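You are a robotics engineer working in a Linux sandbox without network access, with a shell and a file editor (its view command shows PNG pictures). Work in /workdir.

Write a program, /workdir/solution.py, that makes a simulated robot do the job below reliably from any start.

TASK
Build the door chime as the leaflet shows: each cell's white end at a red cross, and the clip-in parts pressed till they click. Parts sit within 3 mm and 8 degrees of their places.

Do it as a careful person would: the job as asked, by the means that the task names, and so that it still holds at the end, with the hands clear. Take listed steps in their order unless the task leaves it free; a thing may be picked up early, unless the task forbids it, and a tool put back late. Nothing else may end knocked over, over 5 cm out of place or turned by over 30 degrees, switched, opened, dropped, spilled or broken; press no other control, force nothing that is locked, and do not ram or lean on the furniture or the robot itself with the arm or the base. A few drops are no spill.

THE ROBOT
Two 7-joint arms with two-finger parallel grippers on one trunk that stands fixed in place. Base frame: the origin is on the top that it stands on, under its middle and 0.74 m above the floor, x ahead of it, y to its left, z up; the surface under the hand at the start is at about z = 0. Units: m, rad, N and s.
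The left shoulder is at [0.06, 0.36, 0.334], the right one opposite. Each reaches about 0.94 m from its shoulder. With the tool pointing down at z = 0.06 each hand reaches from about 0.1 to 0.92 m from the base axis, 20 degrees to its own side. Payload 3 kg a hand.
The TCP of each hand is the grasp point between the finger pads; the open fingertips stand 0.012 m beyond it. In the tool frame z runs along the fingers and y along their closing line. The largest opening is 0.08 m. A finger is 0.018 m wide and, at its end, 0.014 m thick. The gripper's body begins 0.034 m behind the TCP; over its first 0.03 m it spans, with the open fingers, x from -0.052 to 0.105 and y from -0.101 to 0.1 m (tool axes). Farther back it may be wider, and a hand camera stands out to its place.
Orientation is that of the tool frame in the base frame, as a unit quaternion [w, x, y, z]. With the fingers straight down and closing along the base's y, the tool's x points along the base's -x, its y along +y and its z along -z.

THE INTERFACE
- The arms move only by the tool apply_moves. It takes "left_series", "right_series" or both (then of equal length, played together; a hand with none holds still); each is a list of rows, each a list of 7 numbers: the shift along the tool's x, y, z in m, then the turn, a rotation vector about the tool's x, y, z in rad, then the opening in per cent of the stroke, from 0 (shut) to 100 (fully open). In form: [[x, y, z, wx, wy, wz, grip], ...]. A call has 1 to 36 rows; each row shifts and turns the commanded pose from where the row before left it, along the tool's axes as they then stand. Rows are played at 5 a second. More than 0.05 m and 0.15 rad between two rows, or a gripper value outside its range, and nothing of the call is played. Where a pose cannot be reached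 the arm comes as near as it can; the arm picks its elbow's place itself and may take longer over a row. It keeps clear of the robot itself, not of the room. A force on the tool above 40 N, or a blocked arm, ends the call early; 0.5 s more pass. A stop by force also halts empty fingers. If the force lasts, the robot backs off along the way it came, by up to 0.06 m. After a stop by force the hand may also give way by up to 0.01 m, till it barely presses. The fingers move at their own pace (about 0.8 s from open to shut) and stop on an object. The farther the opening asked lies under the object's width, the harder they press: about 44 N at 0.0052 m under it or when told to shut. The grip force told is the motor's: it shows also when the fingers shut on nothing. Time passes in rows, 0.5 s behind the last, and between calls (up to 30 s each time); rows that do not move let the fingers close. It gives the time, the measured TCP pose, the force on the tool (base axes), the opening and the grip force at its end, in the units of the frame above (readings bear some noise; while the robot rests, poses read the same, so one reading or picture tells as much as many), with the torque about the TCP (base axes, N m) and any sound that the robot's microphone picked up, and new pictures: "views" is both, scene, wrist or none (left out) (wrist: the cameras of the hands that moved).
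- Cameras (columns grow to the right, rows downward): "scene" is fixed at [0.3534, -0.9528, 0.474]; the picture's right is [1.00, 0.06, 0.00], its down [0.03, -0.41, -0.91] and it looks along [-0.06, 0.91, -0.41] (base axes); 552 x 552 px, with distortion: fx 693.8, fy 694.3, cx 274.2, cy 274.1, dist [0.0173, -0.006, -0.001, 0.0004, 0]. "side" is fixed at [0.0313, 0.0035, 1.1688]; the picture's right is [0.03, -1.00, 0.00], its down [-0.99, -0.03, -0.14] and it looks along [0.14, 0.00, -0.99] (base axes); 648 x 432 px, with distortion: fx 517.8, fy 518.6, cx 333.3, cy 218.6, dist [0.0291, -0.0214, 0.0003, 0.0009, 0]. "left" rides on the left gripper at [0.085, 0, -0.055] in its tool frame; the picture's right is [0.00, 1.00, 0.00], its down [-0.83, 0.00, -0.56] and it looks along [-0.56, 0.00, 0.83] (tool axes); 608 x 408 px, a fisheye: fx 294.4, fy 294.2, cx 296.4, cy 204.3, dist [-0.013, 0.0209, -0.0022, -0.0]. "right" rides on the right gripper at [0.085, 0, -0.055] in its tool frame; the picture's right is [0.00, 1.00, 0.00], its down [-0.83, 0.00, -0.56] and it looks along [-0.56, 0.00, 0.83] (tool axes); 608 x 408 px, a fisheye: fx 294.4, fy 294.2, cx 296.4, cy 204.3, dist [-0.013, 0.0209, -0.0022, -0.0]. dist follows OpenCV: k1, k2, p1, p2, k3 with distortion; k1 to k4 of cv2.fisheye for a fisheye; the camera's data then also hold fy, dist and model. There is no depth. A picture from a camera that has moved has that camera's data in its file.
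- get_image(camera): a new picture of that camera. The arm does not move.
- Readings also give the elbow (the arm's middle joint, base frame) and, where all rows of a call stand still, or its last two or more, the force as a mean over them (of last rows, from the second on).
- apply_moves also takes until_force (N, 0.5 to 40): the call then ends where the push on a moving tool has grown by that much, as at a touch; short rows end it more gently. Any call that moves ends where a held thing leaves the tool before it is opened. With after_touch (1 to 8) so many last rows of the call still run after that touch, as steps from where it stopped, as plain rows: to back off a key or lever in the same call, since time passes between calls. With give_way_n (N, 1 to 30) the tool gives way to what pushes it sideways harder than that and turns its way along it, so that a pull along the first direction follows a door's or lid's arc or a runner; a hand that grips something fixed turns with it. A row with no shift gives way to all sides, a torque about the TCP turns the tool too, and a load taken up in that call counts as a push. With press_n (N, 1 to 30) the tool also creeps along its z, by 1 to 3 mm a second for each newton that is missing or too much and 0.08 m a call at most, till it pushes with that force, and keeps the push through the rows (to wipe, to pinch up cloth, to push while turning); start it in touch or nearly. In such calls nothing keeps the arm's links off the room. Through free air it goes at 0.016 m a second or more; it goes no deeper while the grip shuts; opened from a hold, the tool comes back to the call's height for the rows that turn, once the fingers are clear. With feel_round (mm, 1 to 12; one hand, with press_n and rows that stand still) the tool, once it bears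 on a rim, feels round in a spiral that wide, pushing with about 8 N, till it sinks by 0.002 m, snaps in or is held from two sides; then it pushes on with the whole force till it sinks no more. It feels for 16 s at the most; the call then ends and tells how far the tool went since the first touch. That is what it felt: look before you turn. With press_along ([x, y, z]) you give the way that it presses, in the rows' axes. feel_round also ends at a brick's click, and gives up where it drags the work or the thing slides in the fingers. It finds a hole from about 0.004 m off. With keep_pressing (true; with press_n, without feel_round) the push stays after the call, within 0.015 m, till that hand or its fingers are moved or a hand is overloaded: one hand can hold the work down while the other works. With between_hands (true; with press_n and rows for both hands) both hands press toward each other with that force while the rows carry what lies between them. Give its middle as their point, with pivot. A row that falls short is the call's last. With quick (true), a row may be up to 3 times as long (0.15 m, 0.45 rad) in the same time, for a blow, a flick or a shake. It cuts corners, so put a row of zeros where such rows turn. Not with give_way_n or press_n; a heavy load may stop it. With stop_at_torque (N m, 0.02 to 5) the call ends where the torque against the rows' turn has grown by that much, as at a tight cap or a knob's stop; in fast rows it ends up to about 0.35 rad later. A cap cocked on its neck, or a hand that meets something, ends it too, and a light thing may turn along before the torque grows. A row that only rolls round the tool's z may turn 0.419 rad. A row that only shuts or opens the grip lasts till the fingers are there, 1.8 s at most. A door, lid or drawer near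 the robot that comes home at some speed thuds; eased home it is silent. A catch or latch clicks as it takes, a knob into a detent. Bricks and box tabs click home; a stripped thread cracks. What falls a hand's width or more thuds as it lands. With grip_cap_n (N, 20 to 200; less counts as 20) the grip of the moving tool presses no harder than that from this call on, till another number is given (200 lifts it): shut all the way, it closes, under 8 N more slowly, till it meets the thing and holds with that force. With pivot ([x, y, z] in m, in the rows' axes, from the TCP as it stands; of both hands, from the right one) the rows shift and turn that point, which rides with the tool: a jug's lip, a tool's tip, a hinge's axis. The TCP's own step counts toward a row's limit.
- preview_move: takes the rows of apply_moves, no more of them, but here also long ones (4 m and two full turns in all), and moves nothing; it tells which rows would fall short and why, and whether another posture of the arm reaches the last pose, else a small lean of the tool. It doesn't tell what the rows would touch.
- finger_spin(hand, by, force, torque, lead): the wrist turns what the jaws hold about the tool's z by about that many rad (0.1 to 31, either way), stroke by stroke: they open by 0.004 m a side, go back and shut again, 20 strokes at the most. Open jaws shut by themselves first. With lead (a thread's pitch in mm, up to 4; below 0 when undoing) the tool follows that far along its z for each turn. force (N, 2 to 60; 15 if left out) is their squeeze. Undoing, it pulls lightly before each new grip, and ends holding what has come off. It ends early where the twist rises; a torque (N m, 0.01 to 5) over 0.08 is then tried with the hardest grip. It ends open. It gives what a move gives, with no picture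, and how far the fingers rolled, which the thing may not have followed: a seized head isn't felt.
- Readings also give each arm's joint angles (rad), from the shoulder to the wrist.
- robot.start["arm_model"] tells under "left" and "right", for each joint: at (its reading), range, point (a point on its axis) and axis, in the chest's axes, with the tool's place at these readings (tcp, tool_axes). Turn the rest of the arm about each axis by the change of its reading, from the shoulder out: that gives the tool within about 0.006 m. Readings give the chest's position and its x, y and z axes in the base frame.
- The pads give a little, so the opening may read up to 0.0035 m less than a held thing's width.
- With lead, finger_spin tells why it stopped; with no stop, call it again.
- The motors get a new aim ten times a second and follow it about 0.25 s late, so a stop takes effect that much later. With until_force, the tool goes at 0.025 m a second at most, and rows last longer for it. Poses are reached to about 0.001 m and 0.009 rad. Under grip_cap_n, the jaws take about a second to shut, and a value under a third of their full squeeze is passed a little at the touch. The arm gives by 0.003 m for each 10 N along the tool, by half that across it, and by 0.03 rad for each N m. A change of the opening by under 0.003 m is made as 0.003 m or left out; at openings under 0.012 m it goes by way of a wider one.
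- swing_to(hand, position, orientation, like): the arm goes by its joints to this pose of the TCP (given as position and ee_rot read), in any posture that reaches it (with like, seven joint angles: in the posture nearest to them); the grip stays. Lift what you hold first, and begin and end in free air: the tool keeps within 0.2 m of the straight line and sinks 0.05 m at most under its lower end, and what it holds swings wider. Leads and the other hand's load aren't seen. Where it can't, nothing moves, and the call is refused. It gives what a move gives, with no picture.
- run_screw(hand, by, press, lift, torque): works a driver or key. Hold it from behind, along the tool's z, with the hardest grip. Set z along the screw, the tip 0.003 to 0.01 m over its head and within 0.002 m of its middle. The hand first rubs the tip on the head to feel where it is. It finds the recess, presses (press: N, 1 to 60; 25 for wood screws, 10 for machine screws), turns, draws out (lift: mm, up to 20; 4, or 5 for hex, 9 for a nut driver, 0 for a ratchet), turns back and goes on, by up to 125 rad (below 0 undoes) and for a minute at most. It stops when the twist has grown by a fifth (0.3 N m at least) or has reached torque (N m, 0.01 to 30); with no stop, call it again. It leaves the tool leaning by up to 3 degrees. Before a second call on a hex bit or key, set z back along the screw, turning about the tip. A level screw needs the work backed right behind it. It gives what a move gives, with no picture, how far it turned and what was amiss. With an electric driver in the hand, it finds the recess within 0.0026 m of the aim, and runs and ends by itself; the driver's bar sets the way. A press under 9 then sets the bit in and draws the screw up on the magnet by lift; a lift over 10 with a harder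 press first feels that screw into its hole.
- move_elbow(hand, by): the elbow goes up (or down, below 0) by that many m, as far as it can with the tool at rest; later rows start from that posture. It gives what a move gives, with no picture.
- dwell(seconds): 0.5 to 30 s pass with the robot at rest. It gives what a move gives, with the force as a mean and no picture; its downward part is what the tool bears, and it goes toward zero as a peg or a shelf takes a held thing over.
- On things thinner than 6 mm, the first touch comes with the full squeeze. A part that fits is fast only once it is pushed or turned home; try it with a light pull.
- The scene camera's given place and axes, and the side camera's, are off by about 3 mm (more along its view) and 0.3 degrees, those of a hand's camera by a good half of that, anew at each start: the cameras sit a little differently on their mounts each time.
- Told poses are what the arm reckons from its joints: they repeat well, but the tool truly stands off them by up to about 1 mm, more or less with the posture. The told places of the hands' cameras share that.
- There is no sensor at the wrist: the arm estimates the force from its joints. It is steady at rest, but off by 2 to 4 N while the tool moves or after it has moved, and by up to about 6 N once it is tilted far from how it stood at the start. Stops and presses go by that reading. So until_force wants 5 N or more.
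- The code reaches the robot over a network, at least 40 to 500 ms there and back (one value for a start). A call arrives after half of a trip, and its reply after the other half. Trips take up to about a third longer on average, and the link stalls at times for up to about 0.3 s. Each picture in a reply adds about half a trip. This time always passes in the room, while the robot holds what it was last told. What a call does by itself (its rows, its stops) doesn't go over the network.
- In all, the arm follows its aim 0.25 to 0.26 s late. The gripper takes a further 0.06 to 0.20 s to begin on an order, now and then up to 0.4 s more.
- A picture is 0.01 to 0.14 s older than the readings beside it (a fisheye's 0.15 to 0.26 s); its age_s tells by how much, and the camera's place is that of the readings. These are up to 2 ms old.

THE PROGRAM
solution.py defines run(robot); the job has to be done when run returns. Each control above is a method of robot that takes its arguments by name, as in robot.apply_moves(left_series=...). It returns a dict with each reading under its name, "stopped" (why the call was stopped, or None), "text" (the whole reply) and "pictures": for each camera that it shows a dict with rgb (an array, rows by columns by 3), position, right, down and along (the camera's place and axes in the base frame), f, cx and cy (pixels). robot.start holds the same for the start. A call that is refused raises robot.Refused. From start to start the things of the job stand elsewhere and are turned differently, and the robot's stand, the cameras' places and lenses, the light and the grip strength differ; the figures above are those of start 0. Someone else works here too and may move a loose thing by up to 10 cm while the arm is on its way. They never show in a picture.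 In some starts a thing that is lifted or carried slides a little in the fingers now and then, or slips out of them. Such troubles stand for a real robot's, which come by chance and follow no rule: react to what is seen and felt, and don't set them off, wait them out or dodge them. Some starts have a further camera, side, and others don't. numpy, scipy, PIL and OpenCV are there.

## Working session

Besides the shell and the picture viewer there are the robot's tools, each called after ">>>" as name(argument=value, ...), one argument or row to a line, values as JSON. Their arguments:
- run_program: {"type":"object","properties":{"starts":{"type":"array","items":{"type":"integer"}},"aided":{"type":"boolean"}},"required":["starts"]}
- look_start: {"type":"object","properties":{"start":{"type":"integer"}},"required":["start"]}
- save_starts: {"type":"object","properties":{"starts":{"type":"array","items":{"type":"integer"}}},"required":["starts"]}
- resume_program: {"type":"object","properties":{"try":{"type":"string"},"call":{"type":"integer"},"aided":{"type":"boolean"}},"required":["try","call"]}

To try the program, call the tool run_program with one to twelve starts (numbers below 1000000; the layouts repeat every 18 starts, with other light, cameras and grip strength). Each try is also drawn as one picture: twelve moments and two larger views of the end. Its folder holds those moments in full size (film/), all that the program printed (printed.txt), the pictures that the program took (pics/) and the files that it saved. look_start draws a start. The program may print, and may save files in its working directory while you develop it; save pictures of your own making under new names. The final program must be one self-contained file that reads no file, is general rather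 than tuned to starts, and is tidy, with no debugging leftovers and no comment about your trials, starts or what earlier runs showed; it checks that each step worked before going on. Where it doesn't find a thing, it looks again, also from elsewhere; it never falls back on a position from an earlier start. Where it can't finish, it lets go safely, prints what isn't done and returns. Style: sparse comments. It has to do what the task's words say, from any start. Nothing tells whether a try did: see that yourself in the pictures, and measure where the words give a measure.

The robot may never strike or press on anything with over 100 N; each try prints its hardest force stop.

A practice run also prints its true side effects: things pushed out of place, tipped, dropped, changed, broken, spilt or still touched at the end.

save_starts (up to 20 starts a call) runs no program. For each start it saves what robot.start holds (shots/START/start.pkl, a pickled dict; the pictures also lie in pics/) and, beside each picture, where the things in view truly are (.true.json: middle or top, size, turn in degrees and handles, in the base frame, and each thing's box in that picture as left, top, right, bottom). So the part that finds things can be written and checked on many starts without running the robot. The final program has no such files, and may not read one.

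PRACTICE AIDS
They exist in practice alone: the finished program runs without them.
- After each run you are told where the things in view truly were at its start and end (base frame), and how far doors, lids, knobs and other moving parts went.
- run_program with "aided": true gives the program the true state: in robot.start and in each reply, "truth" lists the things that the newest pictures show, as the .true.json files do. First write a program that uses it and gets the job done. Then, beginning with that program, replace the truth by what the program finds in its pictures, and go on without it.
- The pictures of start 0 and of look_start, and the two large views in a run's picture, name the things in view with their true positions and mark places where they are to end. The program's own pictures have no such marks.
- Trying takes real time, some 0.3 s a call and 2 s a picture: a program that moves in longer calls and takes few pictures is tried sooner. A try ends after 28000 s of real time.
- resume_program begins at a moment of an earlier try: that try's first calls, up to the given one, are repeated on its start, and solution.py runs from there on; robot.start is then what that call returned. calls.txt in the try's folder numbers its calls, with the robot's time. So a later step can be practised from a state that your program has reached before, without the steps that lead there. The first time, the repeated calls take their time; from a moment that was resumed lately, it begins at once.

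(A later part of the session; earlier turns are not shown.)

```bash
cd /workdir; export OMP_NUM_THREADS=1; cp src_bak2/e_room.py src/e_room.py; python - <<'E'
p='src/e_room.py'; s=open(p).read()
a=s.index("class Room:")
s=s[:a]+'''def way_out(pose):
    """The way in which a tool gets into the open: up, or away from an arm's base where it is close to one."""
    away = min((pose[:3, 3] - (0.06, y, pose[2, 3]) for y in (0.36, -0.36)), key=np.linalg.norm)
    return unit(unit(away) + 0.4 * EZ) if np.linalg.norm(away) < 0.23 and pose[2, 3] < 0.25 else EZ


class Room:
    """What one arm has to keep clear of: small things in detail and in bulk, large things, and the other arm.

    A plan keeps more in hand than the move needs: slack at the joints' ends, and spare room round the links."""

    def __init__(self, chain, detail, bulk, large, other_links, planning):
        self.chain, self.other = chain, spheres(other_links[None])[0]
        self.slack, self.spare = (0.07, 0.01) if planning else (0.035, 0.006)
        large = large + TRUNK + hand_boxes(0.08)[:4].carried(other_links[None, 7])
        large = Boxes(large.centres, large.axes, large.halves + 5 * MM)
        self.detail, self.bulk = detail + large, bulk + large

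    def tool_gaps(self, tools, boxes):
        boxes = boxes.carried(tools)
        return np.minimum(boxes.gaps(self.detail), boxes.lowest()).reshape(len(tools), -1).min(1)

    def arm_gaps(self, angles, hand):
        """For each posture, the spare room between the links and things, and between the arm and the robot itself."""
        links = self.chain.links(angles)
        centres, count = spheres(links), len(angles)
        outer, inner = SPHERE_LINKS >= 2, SPHERE_LINKS <= 1
        moving = centres[:, outer]
        things = np.minimum(self.bulk.distances(moving.reshape(-1, 3)).min(1).reshape(count, -1), moving[..., 2]) - RADII[outer]
        other = np.linalg.norm(centres[:, 4:, None] - self.other, axis=-1) - RADII[4:, None] - RADII - 0.01
        own = np.linalg.norm(centres[:, -10:, None] - centres[:, None, inner], axis=-1) - RADII[-10:, None] - RADII[inner]
        around = np.concatenate([centres[:, inner], np.broadcast_to(self.other, centres.shape)], 1)
        local = (around - links[:, None, 7, :3, 3]) @ links[:, 7, :3, :3]
        tool = hand.distances(local.reshape(-1, 3)).min(1).reshape(count, -1) - np.r_[RADII[inner], RADII]
        robot = np.min([gaps.reshape(count, -1).min(1) for gaps in (other, own, tool)], 0)
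        return np.c_[things.min(1), robot] - self.spare
'''
open(p,'w').write(s)

p='src/f_move.py'; s=open(p).read()
s=s.replace("HOME = np","BERTH = 0.028\nHOME = np",1)
s=s.replace("least = np.minimum(0, room.arm_gaps(starts, hand) - MM)[:, None].repeat(len(poses), 1)","least = np.minimum(0, room.arm_gaps(starts, hand) - MM)[:, None].repeat(len(poses), 1)")
s=s.replace("fine[fine] = room.arm_gaps(path[fine], hand) > least[fine]","fine[fine] = np.all(room.arm_gaps(path[fine], hand) > least[fine], 1)")
a=s.index("def entries("); b=s.index("def joint_route(")
s=s[:a]+'''def entries(room, goal, rise, hand, near=HOME, easy=False, every=3):
    """Postures in the open from which the arm can go to the rise above the goal, and straight down to it.

    easy: only such as are neither twisted nor close to the robot itself."""
    chain = room.chain
    angles = chain.postures(goal)
    angles = angles[(chain.slack(angles) > room.slack + 0.04) & ~(easy & (twist(angles) > 0))]
    if not len(angles) or (easy and hand.carried(goal[None]).gaps(TRUNK).min() < BERTH + 5 * MM):
        return []
    hover = shifted(goal, rise * EZ)
    upward = line(goal, hover)
    poses = np.concatenate([upward, line(hover, shifted(hover, 0.09 * way_out(hover)))])
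    poses = poses[:np.argmin(np.r_[room.tool_gaps(poses, hand) > 0, False])]
    gaps = room.arm_gaps(angles, hand)
    costs = (np.abs(angles - near) + np.abs(angles - HOME) * [1, 0, 2, 0, 1, 0, 0.3]).sum(1)
    costs -= 8 * np.minimum(chain.slack(angles), 0.3) + 80 * np.minimum(gaps, (0.04, 0.06)).sum(1)
    roomy = np.all(gaps > (6 * MM, BERTH), 1) & (twist(angles) <= 0)
    for chosen in [roomy, ~roomy & (gaps.min(1) > 0)][:2 - easy]:
        starts = angles[chosen][np.argsort(costs[chosen])[::every]]
        if len(starts) and len(poses) >= len(upward):
            paths, counts = trace(room, starts, poses, hand, 0.15)
            enough = max(len(upward), counts.max() - 2)
            if counts.max() >= enough:
                return [path[count - 1] for path, count in zip(paths, counts) if count >= enough]
    return []


'''+s[b:]
s=s.replace('''    tightest = room.tool_gaps(chain.links(np.array([start, goals[0]]))[:, 7], load).min()
    margin = min(0.03, 0.8 * tightest, tightest - 2 * MM)
    least = min(0, room.arm_gaps(start[None], hand)[0] - 2 * MM)
''','''    ends = np.array([start, goals[0]])
    gaps = np.r_[room.tool_gaps(chain.links(ends)[:, 7], load).min(), room.arm_gaps(ends, hand).min(0)]
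    margin, *least = np.min([(0.03, 0.01, BERTH + 0.01), 0.8 * gaps, gaps - 2 * MM], 0)
''')
s=s.replace("return room.arm_gaps(path, hand).min() > least and","return np.all(room.arm_gaps(path, hand) > least) and")
a=s.index("    def straight_way("); b=s.index("    def lower(")
s=s[:a]+'''    def preview(self, poses):
        """What the robot itself says about going through the poses."""
        try:
            return self.robot.preview_move(**self.series(poses))["text"]
        except self.robot.Refused as refusal:
            return str(refusal)

    def straight_way(self, room, hover, goal):
        """Poses that lead to the hover without a change of posture, and leave the way down to the goal open."""
        hand, load = self.boxes()
        margin = min(0.015, 0.8 * room.tool_gaps(np.array([self.pose, hover]), load).min())
        outward = unit(((self.pose[:3, 3] + hover[:3, 3]) / 2 - self.chain.base[:3, 3]) * [1, 1, 0])
        for step, up, out in ((0.045, 0, 0), (0.02, 0, 0), (0.045, 0.04, 0), (0.045, 0.1, 0.04), (0.045, 0.05, 0.12)):
            for extra_roll in (0, 2 * np.pi, -2 * np.pi):
                poses = line(self.pose, hover, step, 3.1 * step, extra_roll, up * EZ + out * outward, ease=True)
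                if len(poses) > 68 or room.tool_gaps(poses, load).min() <= margin:
                    continue
                whole = np.concatenate([poses, line(hover, goal)])
                (path,), (count,) = trace(room, self.angles[None], whole, hand)
                if count < len(whole) or (twist(path).max() > 0.2 and gap(self.pose, hover)[0] > 0.11):
                    continue
                poses = poses[::-2][::-1]
                near_base = min(way_out(pose)[2] for pose in whole) < 1 or room.arm_gaps(path, hand)[:, 1].min() < BERTH
                if not near_base or "fall short" not in self.preview([*poses, goal]):
                    return poses
                note('   preview', self.preview([*poses, goal]))
        return None

    def back_off(self, room, length, way=EZ):
        """Goes that way as far as there is room, up to the length."""
        hand, load = self.boxes()
        poses = line(self.pose, shifted(self.pose, length * way))
        clear = room.tool_gaps(poses, load) > min(0, room.tool_gaps(self.pose[None], load)[0] - MM)
        count = min(trace(room, self.angles[None], poses, hand)[1][0], np.argmin(np.r_[clear, False]))
        if count > 1:
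            self.glide(line(self.pose, poses[count - 1], 0.03, ease=True))

    def swing_clear(self, room, goals):
        """Gets the tool into the open and swings to one of the postures; where the robot refuses that, by another route."""
        for level in (0.19, 0.3, 0.4, 0.4) if goals else ():
            if way_out(self.pose)[2] < 1:
                self.back_off(room, 0.1, way_out(self.pose))
            self.back_off(room, np.clip(level - self.pose[2, 3], 0, 0.15))
            route = joint_route(room, self.angles, goals, *self.boxes(), self.random, direct=level < 0.4)
            if route and all(self.swing(posture) for posture in route):
                return
        raise Trouble(f"no way for the {self.side} arm")

    def travel(self, room, goal, rise=0.0):
        """Goes to a pose the rise above the goal, in a posture from which the goal can be reached; gives the view there."""
        hover = shifted(goal, rise * EZ)
        for attempt in range(4):
            way = self.straight_way(room, hover, goal)
            if way is None:
                postures = entries(room, goal, rise, self.boxes()[0], self.angles, every=1)
                self.swing_clear(room, postures[attempt * len(postures) // 4:])
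                way = self.straight_way(room, hover, goal)
            if way is not None:
                view = self.glide(way, look=True, quick=True)
                if np.dot(gap(self.pose, hover), (1, 0.2)) < 0.012:
                    return view
        raise Trouble(f"no way for the {self.side} arm")

'''+s[b:]
a=s.index("    def play("); b=s.index("    def glide(")
s=s[:a]+'''    def series(self, poses):
        """The rows that take the tool through the poses."""
        grip = float(np.clip(self.opening / 0.08, 0, 1)) * 100
        steps = [step_between(np.eye(4), inverse(last) @ pose) for last, pose in zip([self.pose, *poses], poses)]
        return [[*step.round(6).tolist(), grip] for step in steps]

    def play(self, poses, look=False, **options):
        """Takes the tool through the poses, and stops where the robot stops it; look: with a picture at the end."""
        rows = self.series(list(poses) + look * [poses[-1]])
        for first in range(0, len(rows), 36):
            views = "wrist" if look and first + 36 >= len(rows) else "none"
            try:
                reply = self.take(self.robot.apply_moves(**{f"{self.side}_series": rows[first:first + 36]}, views=views, **options))
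            except self.robot.Refused as refusal:
                raise Trouble(f"the {self.side} arm cannot make that move: {refusal}") from None
            if reply["stopped"]:
                break
        return reply

'''+s[b:]
s=s.replace('preview_move(**self.series(poses))','preview_move(**{f"{self.side}_series": self.series(poses)})')
open(p,'w').write(s)

p='src/g_grips.py'; s=open(p).read()
s=s.replace("(0, 20, -20, 35, -35, 52, -52), (0, 15, -15, 30, -30), (0, 9, -9, 18, -18)","(0, 20, -20, -28, 35, -35, 44, 52), (0, 15, -15, 30, -30, 37, -37), (0, 9, -9, 18, -18)")
open(p,'w').write(s)

p='src/i_plan.py'; s=open(p).read()
a=s.index("    def reaches("); b=s.index("    def seatings(")
s=s[:a]+'''    def reaches(self, arm, tool, opening, margin=1.5 * MM, easy=True):
        room, hand = self.rooms[arm], hand_boxes(opening)
        key = (arm.side, tool.round(4).tobytes(), opening)
        if hand.carried(tool[None]).gaps(room.detail).min() < margin:
            return False
        if any(arm is other and np.dot(gap(tool, pose), (1, 0.05)) < 0.01 for other, pose in self.shunned):
            return False
        if key not in self.reached:
            self.reached[key] = (len(self.reached) < (400 if self.easy else 1500) and len(entries(room, tool, RISE, hand, easy=easy and self.easy)) > 0
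                                 and (way_out(tool)[2] == 1 or self.bench.allows(arm, tool)))
        return self.reached[key]

'''+s[b:]
s=s.replace("grip.width + 4 * MM, 0.5 * MM)]","grip.width + 4 * MM, 0.5 * MM, False)]")
open(p,'w').write(s)

p='src/j_work.py'; s=open(p).read()
s=s.replace('''    def go(self, arm, goal, rise=0.0):''','''    def allows(self, arm, tool):
        """Whether the robot would let the tool go to a pose close to its body, and above it."""
        self.park(self.other(arm))
        return all("no clear posture" not in arm.preview([shifted(tool, height * EZ)]) for height in (0, RISE))

    def go(self, arm, goal, rise=0.0):''')
s=s.replace("arm.rise(arm.headroom(self.room(arm), RISE))","arm.back_off(self.room(arm), RISE)")
open(p,'w').write(s)

p='fake.py'; s=open(p).read()
s=s.replace('''    def get_image(r,camera):''','''    def clear(r,k,q):
        S=r.S; o='left' if k=='right' else 'right'; N=S.Boxes.around([]); room=S.Room(r.c[k],N,N,N,r.c[o].links(r.q[o]),False); h=S.hand_boxes(.03)
        return (room.arm_gaps(q,h)[:,1]>.008)&(h.carried(r.c[k].links(q)[:,7]).gaps(S.TRUNK).reshape(len(q),-1).min(1)>.02)
    def preview_move(r,**kw):
        S=r.S; r.begin(); (key,rows),=kw.items(); k=key[:-7]; assert len(rows)<=36; T=r.tool(k); q=r.q[k][None]; ok=True
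        for row in np.array(rows):
            G=T@S.frame(row[:3],S.rot(row[3:6]))
            for P in S.line(T,G,.02,.1) if ok else ():
                q=r.c[k].follow(q,P); ok=ok and r.c[k].slack(q)[0]>0 and r.clear(k,q)[0]
            T=G
        q=r.c[k].postures(T); r.st['clock']+=.2; r.cpu=time.process_time()
        return dict(text='every row is in reach' if ok else 'would fall short: '+('another posture' if len(q) and r.clear(k,q).any() else 'no clear posture'))
    def get_image(r,camera):''')
s=s.replace('''q=r.c[k].angles(like); dt''','''q=r.c[k].angles(like)
        if not r.clear(k,np.linspace(r.q[k],q,12)[1:]).all(): raise r.Refused('meets itself')
        dt''')
s=s.replace("'COLLISION','JOINT LIMIT'","'no way','refused','preview','again','COLLISION','JOINT LIMIT'")
open(p,'w').write(s)
E
grep -n "headroom\|arm_gaps" src/*.py exp/log.py | cut -c1-150; NOSAVE=1 timeout 570 ./fk.sh /tmp/o1.txt 0 3 8 16; cat /tmp/o1.txt
```

```text
src/e_room.py:106:    def arm_gaps(self, angles, hand):
src/f_move.py:38:    least = np.minimum(0, room.arm_gaps(starts, hand) - MM)[:, None].repeat(len(poses), 1)
src/f_move.py:42:        fine[fine] = np.all(room.arm_gaps(path[fine], hand) > least[fine], 1)
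src/f_move.py:59:    gaps = room.arm_gaps(angles, hand)
src/f_move.py:77:    gaps = np.r_[room.tool_gaps(chain.links(ends)[:, 7], load).min(), room.arm_gaps(ends, hand).min(0)]
src/f_move.py:82:        return np.all(room.arm_gaps(path, hand) > least) and room.tool_gaps(chain.links(path)[:, 7], load).min() > margin
src/f_move.py:212:                near_base = min(way_out(pose)[2] for pose in whole) < 1 or room.arm_gaps(path, hand)[:, 1].min() < BERTH
[3] The door chime is built.
[3] RESULT 3 - 0 seated 14 clock 972 real 130 {'refused': 3, 'preview': 2, '[v': 102}
[0] no way for the left arm; trying again
[0] no way for the right arm; trying again
[0] The door chime is built.
[0] RESULT 0 - 0 seated 14 clock 1290 real 130 {'no way': 9, 'refused': 12, 'again': 2, 'COLLISION': 1, '[v': 117}
[16] The door chime is built.
[16] RESULT 16 - 0 seated 14 clock 1018 real 104 {'[v': 110}
[8] The door chime is built.
[8] RESULT 8 - 0 seated 14 clock 1081 real 121 {'COLLISION': 1, '[v': 114}
```

```bash
cd /workdir; for s in 0 8 3; do echo == $s; W=230 ./lg.sh /tmp/fk/$s-0/log.txt | grep -E -B2 -A1 "COLLISION|refused|noway|preview|PRINT" | head -60; done
```

```text
== 0
 487.6 width -0.00113
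 508.4     ! travel raised no way for the left arm
 508.4 PRINT no way for the left arm; trying again
 509.4     ! swing_clear raised no way for the left arm
 509.4     noway goals 0 [-1.41, 1.15, 0.53, -1.0, -0.12, 2.56, 2.46] (467.7 -407.1 162.5 mm)
 509.4     ! travel raised no way for the left arm
--
 678.6 push 15 [-0.0 0.0 2.5 mm | 0.0 -0.0 0.0 deg] False
 678.6       FAKE released in seat long resonator perched
 678.6       FAKE COLLISION long resonator (172.0 20.2 35.2 mm)
 684.0 plate [-0.0 0.0 0.0 mm | -0.0 -0.0 -0.0 deg] 0.927   [v064] l
--
 688.6    stop: force | heard: snap | F [0.0, 0.0, 0.0] z 53.1 w 0.0
 688.6 push 26 [-0.0 -0.0 -0.2 mm | 0.0 0.0 0.0 deg] True
 700.7    refused right [-0.41, -0.07, 0.56, -2.41, -0.63, 2.36, 0.44] [0.08, 0.31, 1.13, -2.61, -1.26, 2.97, 0.89] meets itself
 702.3    refused right [-0.17, 0.12, 0.85, -2.51, -0.95, 2.66, 0.66] [0.08, 0.31, 1.13, -2.61, -1.26, 2.97, 0.89] meets itself
 703.7    refused right [-0.04, 0.22, 0.99, -2.56, -1.1, 2.81, 0.78] [0.08, 0.31, 1.13, -2.61, -1.26, 2.97, 0.89] meets itself
 704.9    refused right [-0.2, 0.07, 1.18, -2.61, -0.77, 2.86, 0.52] [0.08, 0.31, 1.13, -2.61, -1.26, 2.97, 0.89] meets itself
 706.5    refused right [-0.06, 0.19, 1.15, -2.61, -1.01, 2.91, 0.7] [0.08, 0.31, 1.13, -2.61, -1.26, 2.97, 0.89] meets itself
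 707.8    refused right [0.01, 0.25, 1.14, -2.61, -1.14, 2.94, 0.79] [0.08, 0.31, 1.13, -2.61, -1.26, 2.97, 0.89] meets itself
 714.4    refused right [0.1, -0.14, 0.96, -2.49, -0.7, 2.97, 0.6] [0.5, 0.15, 0.75, -2.68, -0.84, 3.12, 0.58] meets itself
 714.4    refused right [0.1, -0.14, 0.96, -2.49, -0.7, 2.97, 0.6] [0.5, 0.15, 0.75, -2.68, -0.84, 3.12, 0.58] meets itself
 715.9    refused right [0.3, 0.01, 0.85, -2.58, -0.77, 3.05, 0.59] [0.5, 0.15, 0.75, -2.68, -0.84, 3.12, 0.58] meets itself
 717.4    refused right [0.34, 0.0, 0.72, -2.62, -1.04, 3.02, 0.59] [0.36, 0.19, 0.87, -2.66, -0.99, 3.09, 0.69] meets itself
 717.4    refused right [0.34, 0.0, 0.72, -2.62, -1.04, 3.02, 0.59] [0.36, 0.19, 0.87, -2.66, -0.99, 3.09, 0.69] meets itself
 717.4    refused right [0.34, 0.0, 0.72, -2.62, -1.04, 3.02, 0.59] [0.36, 0.19, 0.87, -2.66, -0.99, 3.09, 0.69] meets itself
 717.4     ! swing_clear raised no way for the right arm
 717.4     noway goals 5 [0.34, 0.0, 0.72, -2.62, -1.04, 3.02, 0.59] (247.0 87.7 187.4 mm)
 717.4     ! travel raised no way for the right arm
 717.4     ! look raised no way for the right arm
 717.4 PRINT no way for the right arm; trying again
 720.7 inspect short resonator <short resonator (0 1 0) 1 0.421 0.112 False>   [v065] r
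--
1281.1    stop: force | F [0.0, 0.0, 0.0] z 56.0 w 0.0
1281.1 push 15 [-0.0 0.0 -0.3 mm | -0.0 0.0 -0.0 deg] False
1282.5 PRINT The door chime is built.
== 8
 187.2 at part [-0.0 0.0 0.0 mm | -0.0 0.0 0.0 deg]
 187.2       FAKE grasp coil pad 0.68
 187.2       FAKE COLLISION table (145.0 -471.7 24.0 mm)
 188.8 width -0.00182
--
1070.5    stop: force | F [0.0, 0.0, 0.0] z 56.0 w 0.0
1070.5 push 15 [0.0 -0.0 -0.3 mm | 0.0 -0.0 0.0 deg] False
1071.9 PRINT The door chime is built.
== 3
 268.8 inspect terminal block <terminal block (1 0 0) 1 0.42 0.0667 False>   [v028] r
 268.8 move terminal block right (376.0 -359.6 7.0 mm) (1 0 0) -> (470.0 -460.0 0.0 mm) (0 0 1) False
 268.8    preview would fall short: another posture
 276.5 locate [0.4 -0.8 0.0 mm | -0.0 0.0 0.2 deg] 1   [v029] r
--
 724.0 put [0.0 -0.0 0.0 mm | -0.0 0.0 -0.0 deg]   [v080] r
 726.2 move bar mount left (330.0 440.0 11.5 mm) (0 0 1) -> (395.0 -26.9 7.0 mm) (0 0 1) True
 727.8    refused right [0.83, 1.19, 0.73, -1.29, 0.93, 3.26, 1.46] [0.78, 0.56, 0.63, -1.29, 0.83, 2.79, 1.12] meets itself
 727.8    refused right [0.83, 1.19, 0.73, -1.29, 0.93, 3.26, 1.46] [0.8, 0.77, 0.66, -1.29, 0.86, 2.95, 1.23] meets itself
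 727.8    refused right [0.83, 1.19, 0.73, -1.29, 0.93, 3.26, 1.46] [0.81, 0.98, 0.69, -1.29, 0.89, 3.1, 1.34] meets itself
 762.8 locate [-0.0 -0.1 0.0 mm | -0.0 -0.0 0.2 deg] 1   [v081] l
--
 830.9 put [0.0 -0.0 -0.0 mm | 0.0 -0.0 -0.0 deg]   [v086] r
 833.1 move bar mount left (330.0 440.0 8.0 mm) (1 0 0) -> (450.0 540.0 0.0 mm) (0 0 1) False
 841.8    preview would fall short: another posture
 847.3 locate [-0.2 0.6 0.0 mm | 0.0 0.0 -0.1 deg] 0.841   [v087] l
--
 964.2    stop: force | F [0.0, 0.0, 0.0] z 56.0 w 0.0
 964.2 push 15 [0.0 -0.0 -0.3 mm | 0.0 -0.0 -0.0 deg] False
 965.6 PRINT The door chime is built.
```

```bash
cd /workdir; export OMP_NUM_THREADS=1; W=230 ./lg.sh /tmp/fk/0-0/log.txt | awk '$1>455 && $1<560' | head -30; cat > x.py <<'E'
from nw import *
ch=Chain('right',st['arm_model']['right']); oc=Chain('left',st['arm_model']['left']); N=Boxes.around([])
room=Room(ch,N,N,N,oc.links(np.array([0.9,-0.45,0,-2.2,0,1.75,0])),False)
q=np.array([[0.08, 0.31, 1.13, -2.61, -1.26, 2.97, 0.89],[0.36, 0.19, 0.87, -2.66, -0.99, 3.09, 0.69],[0.83, 1.19, 0.73, -1.29, 0.93, 3.26, 1.46]]); h=hand_boxes(.03)
print(room.arm_gaps(q,h)*1e3,h.carried(ch.links(q)[:,7]).gaps(TRUNK).reshape(len(q),-1).min(1)*1e3,ch.links(q)[:,7])
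E
python x.py
```

```text
 456.6 locate [-0.1 -0.1 0.0 mm | 0.0 -0.0 0.0 deg] 1   [v047] l
 459.9 at part [0.0 -0.0 0.0 mm | 0.0 -0.0 0.0 deg]
 459.9       FAKE grasp strap pad 0.55
 461.9 width -0.000661   [v048] l
 461.9 hold [-0.2 -0.1 -0.0 mm | -0.0 -0.0 -0.0 deg] 0.957
 468.9 hold [-0.0 -0.0 -0.0 mm | -0.0 -0.0 -0.1 deg] 0.903   [v049] l
 468.9 plate [-0.2 -0.1 0.0 mm | -0.0 -0.0 -0.0 deg] 0.934
 468.9       FAKE snap strap [0.1 -0.0 2.1 mm | 0.0 -0.0 -0.1 deg]
 473.4    stop: force | heard: snap | F [0.0, 0.0, 0.0] z 48.6 w 17.3
 473.4 push 15 [0.0 0.0 0.1 mm | 0.0 -0.0 -0.0 deg] True
 477.6 inspect long resonator <long resonator (0 1 0) 1 0.443 0.113 False>   [v050] l
 477.6 move long resonator left (430.0 43.1 10.1 mm) (0 1 0) -> (481.5 -434.7 10.1 mm) (0 1 0) False
 483.0 locate [-0.1 -0.1 0.0 mm | 0.0 0.0 -0.1 deg] 1   [v051] l
 486.0 at part [-0.0 0.0 -0.0 mm | -0.0 0.0 0.0 deg]
 486.0       FAKE grasp long resonator pad 0.55
 487.6 width -0.00113
 508.4     ! travel raised no way for the left arm
 508.4 PRINT no way for the left arm; trying again
 509.4     ! swing_clear raised no way for the left arm
 509.4     noway goals 0 [-1.41, 1.15, 0.53, -1.0, -0.12, 2.56, 2.46] (467.7 -407.1 162.5 mm)
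 509.4     ! travel raised no way for the left arm
 521.2     ! travel raised no way for the left arm
 543.7 put [-0.0 0.0 -0.0 mm | 0.0 -0.0 0.0 deg]   [v052] l
[[33.9  68.19]
 [32.77 73.68]
 [85.41  3.04]] [14.64 10.85 40.  ] [[[-0.08 -1.    0.03  0.13]
  [-0.93  0.09  0.35  0.1 ]
  [-0.35  0.   -0.94  0.14]
  [ 0.    0.    0.    1.  ]]

 [[-0.08 -1.    0.02  0.12]
  [-0.94  0.08  0.34  0.09]
  [-0.34  0.   -0.94  0.14]
  [ 0.    0.    0.    1.  ]]

 [[ 0.01  1.   -0.    0.33]
  [ 0.58 -0.    0.82  0.43]
  [ 0.82 -0.01 -0.58  0.1 ]
  [ 0.    0.    0.    1.  ]]]
```

```bash
cd /workdir; export OMP_NUM_THREADS=1; ls /tmp/fk/0-0/now*; cat > x.py <<'E'
from nw import *
d,ch,r,(hand,load)=loadn('/tmp/fk/0-0/noway0509.pkl'); r.slack,r.spare=.035,.006
T=d['pose']; print(T, r.tool_gaps(T[None],load))
poses=line(T,shifted(T,-.14*EZ)); print(r.tool_gaps(poses,load)*1e3,r.tool_gaps(poses,hand)*1e3)
p,c=trace(r,d['angles'][None],poses,hand); print(c,p[0]); print(r.arm_gaps(p[0],hand)*1e3)
E
python x.py
```

```text
/tmp/fk/0-0/noway0509.pkl
/tmp/fk/0-0/noway0717.pkl
[[ 0.71 -0.5   0.5   0.47]
 [-0.41 -0.87 -0.29 -0.41]
 [ 0.57  0.   -0.82  0.16]
 [ 0.    0.    0.    1.  ]] [0.04]
[40.   40.   40.   40.   40.   40.   40.   28.05 14.05  0.05] [40.   40.   40.   40.   40.   40.   40.   35.26 21.26  7.26]
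[9] [[-1.41  1.17  0.53 -0.99 -0.12  2.58  2.45]
 [-1.41  1.2   0.52 -0.98 -0.12  2.59  2.44]
 [-1.4   1.23  0.52 -0.96 -0.12  2.6   2.43]
 [-1.39  1.26  0.52 -0.94 -0.12  2.61  2.42]
 [-1.39  1.29  0.52 -0.92 -0.12  2.62  2.41]
 [-1.38  1.32  0.52 -0.89 -0.13  2.62  2.41]
 [-1.37  1.36  0.52 -0.85 -0.13  2.62  2.4 ]
 [-1.36  1.4   0.52 -0.81 -0.12  2.62  2.38]
 [-1.34  1.44  0.52 -0.76 -0.12  2.61  2.37]
 [-1.32  1.5   0.52 -0.68 -0.12  2.6   2.36]]
[[  9.59  85.03]
 [ 10.99  82.69]
 [ 12.62  81.1 ]
 [ 14.49  80.33]
 [ 16.64  80.51]
 [ 19.13  81.73]
 [ 22.05  84.14]
 [ 25.55  87.96]
 [ 29.96  93.51]
 [ 36.01 101.56]]
```

```bash
cd /workdir; export OMP_NUM_THREADS=1; python - <<'E'
p='src/d_arm.py'; s=open(p).read()
s=s.replace('''np.transpose(model["range"])), 0)
''','''np.transpose(model["range"])), 0)
        self.high[3] = STRETCHED
''')
s=s.replace("DOWN = np","STRETCHED = -0.65\nDOWN = np")
open(p,'w').write(s)
p='src/f_move.py'; s=open(p).read()
s=s.replace(" & (path[..., 3] < -0.7)","")
s=s.replace('''def entries(''','''def way_clear(room, start, way, length, boxes):
    """Poses along that way, as far as the boxes touch nothing and end no more hemmed in than they began."""
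    poses = line(start, shifted(start, length * way))
    first, *gaps = room.tool_gaps(np.concatenate([start[None], poses]), boxes)
    gaps = np.array(gaps[:np.argmin(np.r_[gaps, -1] > min(0, first - MM))])
    return poses[:np.max(np.flatnonzero(gaps > min(0.025, first - MM)), initial=-1) + 1]


def entries(''')
s=s.replace('''    poses = np.concatenate([upward, line(hover, shifted(hover, 0.09 * way_out(hover)))])
    poses = poses[:np.argmin(np.r_[room.tool_gaps(poses, hand) > 0, False])]
''','''    if room.tool_gaps(upward, hand).min() <= 0:
        return []
    poses = np.concatenate([upward, way_clear(room, hover, way_out(hover), 0.09, hand)])
''')
s=s.replace("if len(starts) and len(poses) >= len(upward):","if len(starts):")
s=s.replace('''        poses = line(self.pose, shifted(self.pose, length * way))
        clear = room.tool_gaps(poses, load) > min(0, room.tool_gaps(self.pose[None], load)[0] - MM)
        count = min(trace(room, self.angles[None], poses, hand)[1][0], np.argmin(np.r_[clear, False]))
        if count > 1:''','''        poses = way_clear(room, self.pose, way, length, load)
        count = trace(room, self.angles[None], poses, hand)[1][0] if len(poses) > 1 else 0
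        if count > 1:''')
open(p,'w').write(s)
p='src/i_plan.py'; s=open(p).read()
s=s.replace("        for spot in self.spots:\n","        for spot in sorted(self.spots, key=lambda spot: arm.strain(spot) > 0.25):\n")
open(p,'w').write(s)
p='pt.py'; s=open(p).read()
s=s.replace("b.free=pts[ok]; return b","b.free=pts[ok]; b.allows=lambda arm,tool: hand_boxes(.03).carried(np.array([tool,shifted(tool,.05*EZ)])).gaps(TRUNK).min()>.02; return b")
open(p,'w').write(s)
E
(NOSAVE=1 J=1 ./fk.sh /tmp/o1.txt 0 1 2 5 6 10 11 12 15 17 4 7 9 13 14 > /dev/null 2>&1 &) ; W=150 ./lg.sh runs/017_start36/log.txt | awk '$1>690 && $1<825' | head -70
```

```text
 700.9    touch r12 F [-0.2, -0.3, -1.7] z 23.9 w 20.0   [v063] r
 700.9 put [0.6 -0.1 0.4 mm | 0.0 -0.1 0.3 deg]
 702.7 move long resonator right (490.6 -420.0 17.0 mm) (0 0 1) -> (167.5 18.1 7.0 mm) (0 0 1) True
 712.8 locate [2.0 -1.1 0.0 mm | -0.0 -0.0 -0.3 deg] 0.911   [v064] r
 716.3 at part [-0.2 0.1 0.3 mm | -0.0 -0.1 -0.1 deg]
 717.8 width 0   [v065] r
 717.8 hold [-0.2 0.0 -0.0 mm | -0.0 0.0 0.1 deg] 0.945
 723.1 hold [1.1 0.0 0.0 mm | 0.0 -0.0 0.0 deg] 0.806   [v066] r
 723.1 plate [-1.2 -0.4 -0.8 mm | -0.0 0.0 0.1 deg] 0.809
 727.4    touch r12 F [-0.8, 0.5, -0.3] z 39.3 w 20.0
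 727.4 push 15 [0.4 0.4 6.6 mm | 0.2 -0.3 -0.0 deg] False
 728.8 hold [0.2 -0.0 0.0 mm | 0.0 -0.0 -0.0 deg] 0.77   [v067] r
 728.8 plate [0.1 0.6 -0.4 mm | 0.0 -0.0 0.1 deg] 0.755
 732.4    touch r9 F [0.9, 0.5, 0.9] z 39.5 w 20.0
 732.4 push 15 [0.4 1.0 6.8 mm | 0.1 -0.2 -0.0 deg] False
 733.8 hold [0.2 -0.0 0.0 mm | 0.0 -0.0 -0.0 deg] 0.615   [v068] r
 733.8 plate [-0.3 -0.5 -0.5 mm | -0.0 -0.0 -0.1 deg] 0.783
 737.3    touch r8 F [-0.6, 1.0, 0.0] z 39.3 w 20.0
 737.3 push 15 [0.1 1.2 6.6 mm | 0.0 -0.2 0.1 deg] False
 738.8 hold [0.0 0.0 0.0 mm | 0.0 -0.0 -0.0 deg] 0.645   [v069] r
 738.8 plate [0.1 0.1 -0.6 mm | -0.0 0.0 -0.0 deg] 0.753
 742.6    touch r10 F [0.1, 1.2, 0.8] z 38.9 w 20.0
 742.6 push 15 [-0.2 0.4 6.2 mm | 0.8 0.3 0.3 deg] False
 744.0 hold [0.2 -0.0 -0.0 mm | 0.0 -0.0 -0.1 deg] 0.638   [v070] r
 744.0 plate [0.1 -0.0 -0.6 mm | -0.0 -0.0 0.0 deg] 0.743
 747.6    touch r10 F [0.5, -1.9, 0.1] z 38.7 w 20.0
 747.6 push 15 [0.2 0.6 6.0 mm | 0.6 0.2 0.2 deg] False
 749.0 hold [0.1 -0.0 -0.0 mm | 0.0 -0.0 -0.0 deg] 0.62   [v071] r
 749.0 plate [0.2 0.3 0.0 mm | 0.0 -0.0 0.0 deg] 0.751
 752.7    touch r9 F [-0.7, -0.7, 1.9] z 39.2 w 20.0
 752.7 push 15 [-0.2 0.7 6.5 mm | -0.2 -0.2 -0.2 deg] False
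 754.2 PRINT the long resonator does not go into its place; trying again   [v072] r
 763.1 put [0.1 0.5 0.5 mm | 0.1 -0.1 0.1 deg]   [v073] r
 771.8 inspect long resonator <long resonator (-0 -0 -1) 0.954 0.256 9.34e-05 False>   [v075] r
 778.6 inspect long resonator <long resonator (0 0 1) 0.786 0.235 0.00514 False>   [v076] r
 788.2 inspect long resonator <long resonator (0 0 1) 0.753 0.254 0.0251 False>   [v077] r
 788.2 move long resonator right (490.9 -419.6 17.0 mm) (0 0 1) -> (166.5 18.1 7.0 mm) (0 0 1) True
 793.9 locate [-0.8 0.4 0.0 mm | 0.0 0.0 0.0 deg] 0.925   [v078] r
 797.2 at part [-0.2 -0.5 0.3 mm | 0.1 0.1 -0.0 deg]
 798.8 width 0   [v079] r
 798.8 hold [-0.0 0.0 0.0 mm | -0.0 0.0 0.1 deg] 0.982
 816.1 hold [0.8 0.0 0.0 mm | -0.0 -0.0 0.0 deg] 0.862   [v080] r
 816.1 plate [-0.4 0.7 -0.1 mm | -0.0 0.0 0.2 deg] 0.672
 821.4    touch r17 F [-1.2, -0.3, 4.0] z 36.7 w 20.0
 821.4 push 15 [-0.5 1.2 4.0 mm | 0.0 -0.4 -0.1 deg] False
```

```bash
cd /workdir; cat /tmp/o1.txt | tail -60; ps aux | grep fake | head; wc -l src/*
```

```text
agent     6808  0.0  0.0   3660  2416 ?        S    00:31   0:00 xargs -P 1 -I{} sh -c python -u fake.py {} 2>&1 | sed "s/^/[{}] /"
agent     6812  0.0  0.1   5260  4208 ?        S    00:31   0:00 sh -c python -u fake.py 0 2>&1 | sed "s/^/[0] /"
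agent     6833  0.0  0.0   4320  2652 ?        S    00:31   0:00 grep fake
   133 src/a_geom.py
   125 src/b_models.py
   240 src/c_view.py
   111 src/c_wfind.py
   115 src/c_xchart.py
    83 src/d_arm.py
   119 src/e_room.py
   270 src/f_move.py
    93 src/g_grips.py
   171 src/h_bench.py
    83 src/i_plan.py
   422 src/j_work.py
  1965 total
```

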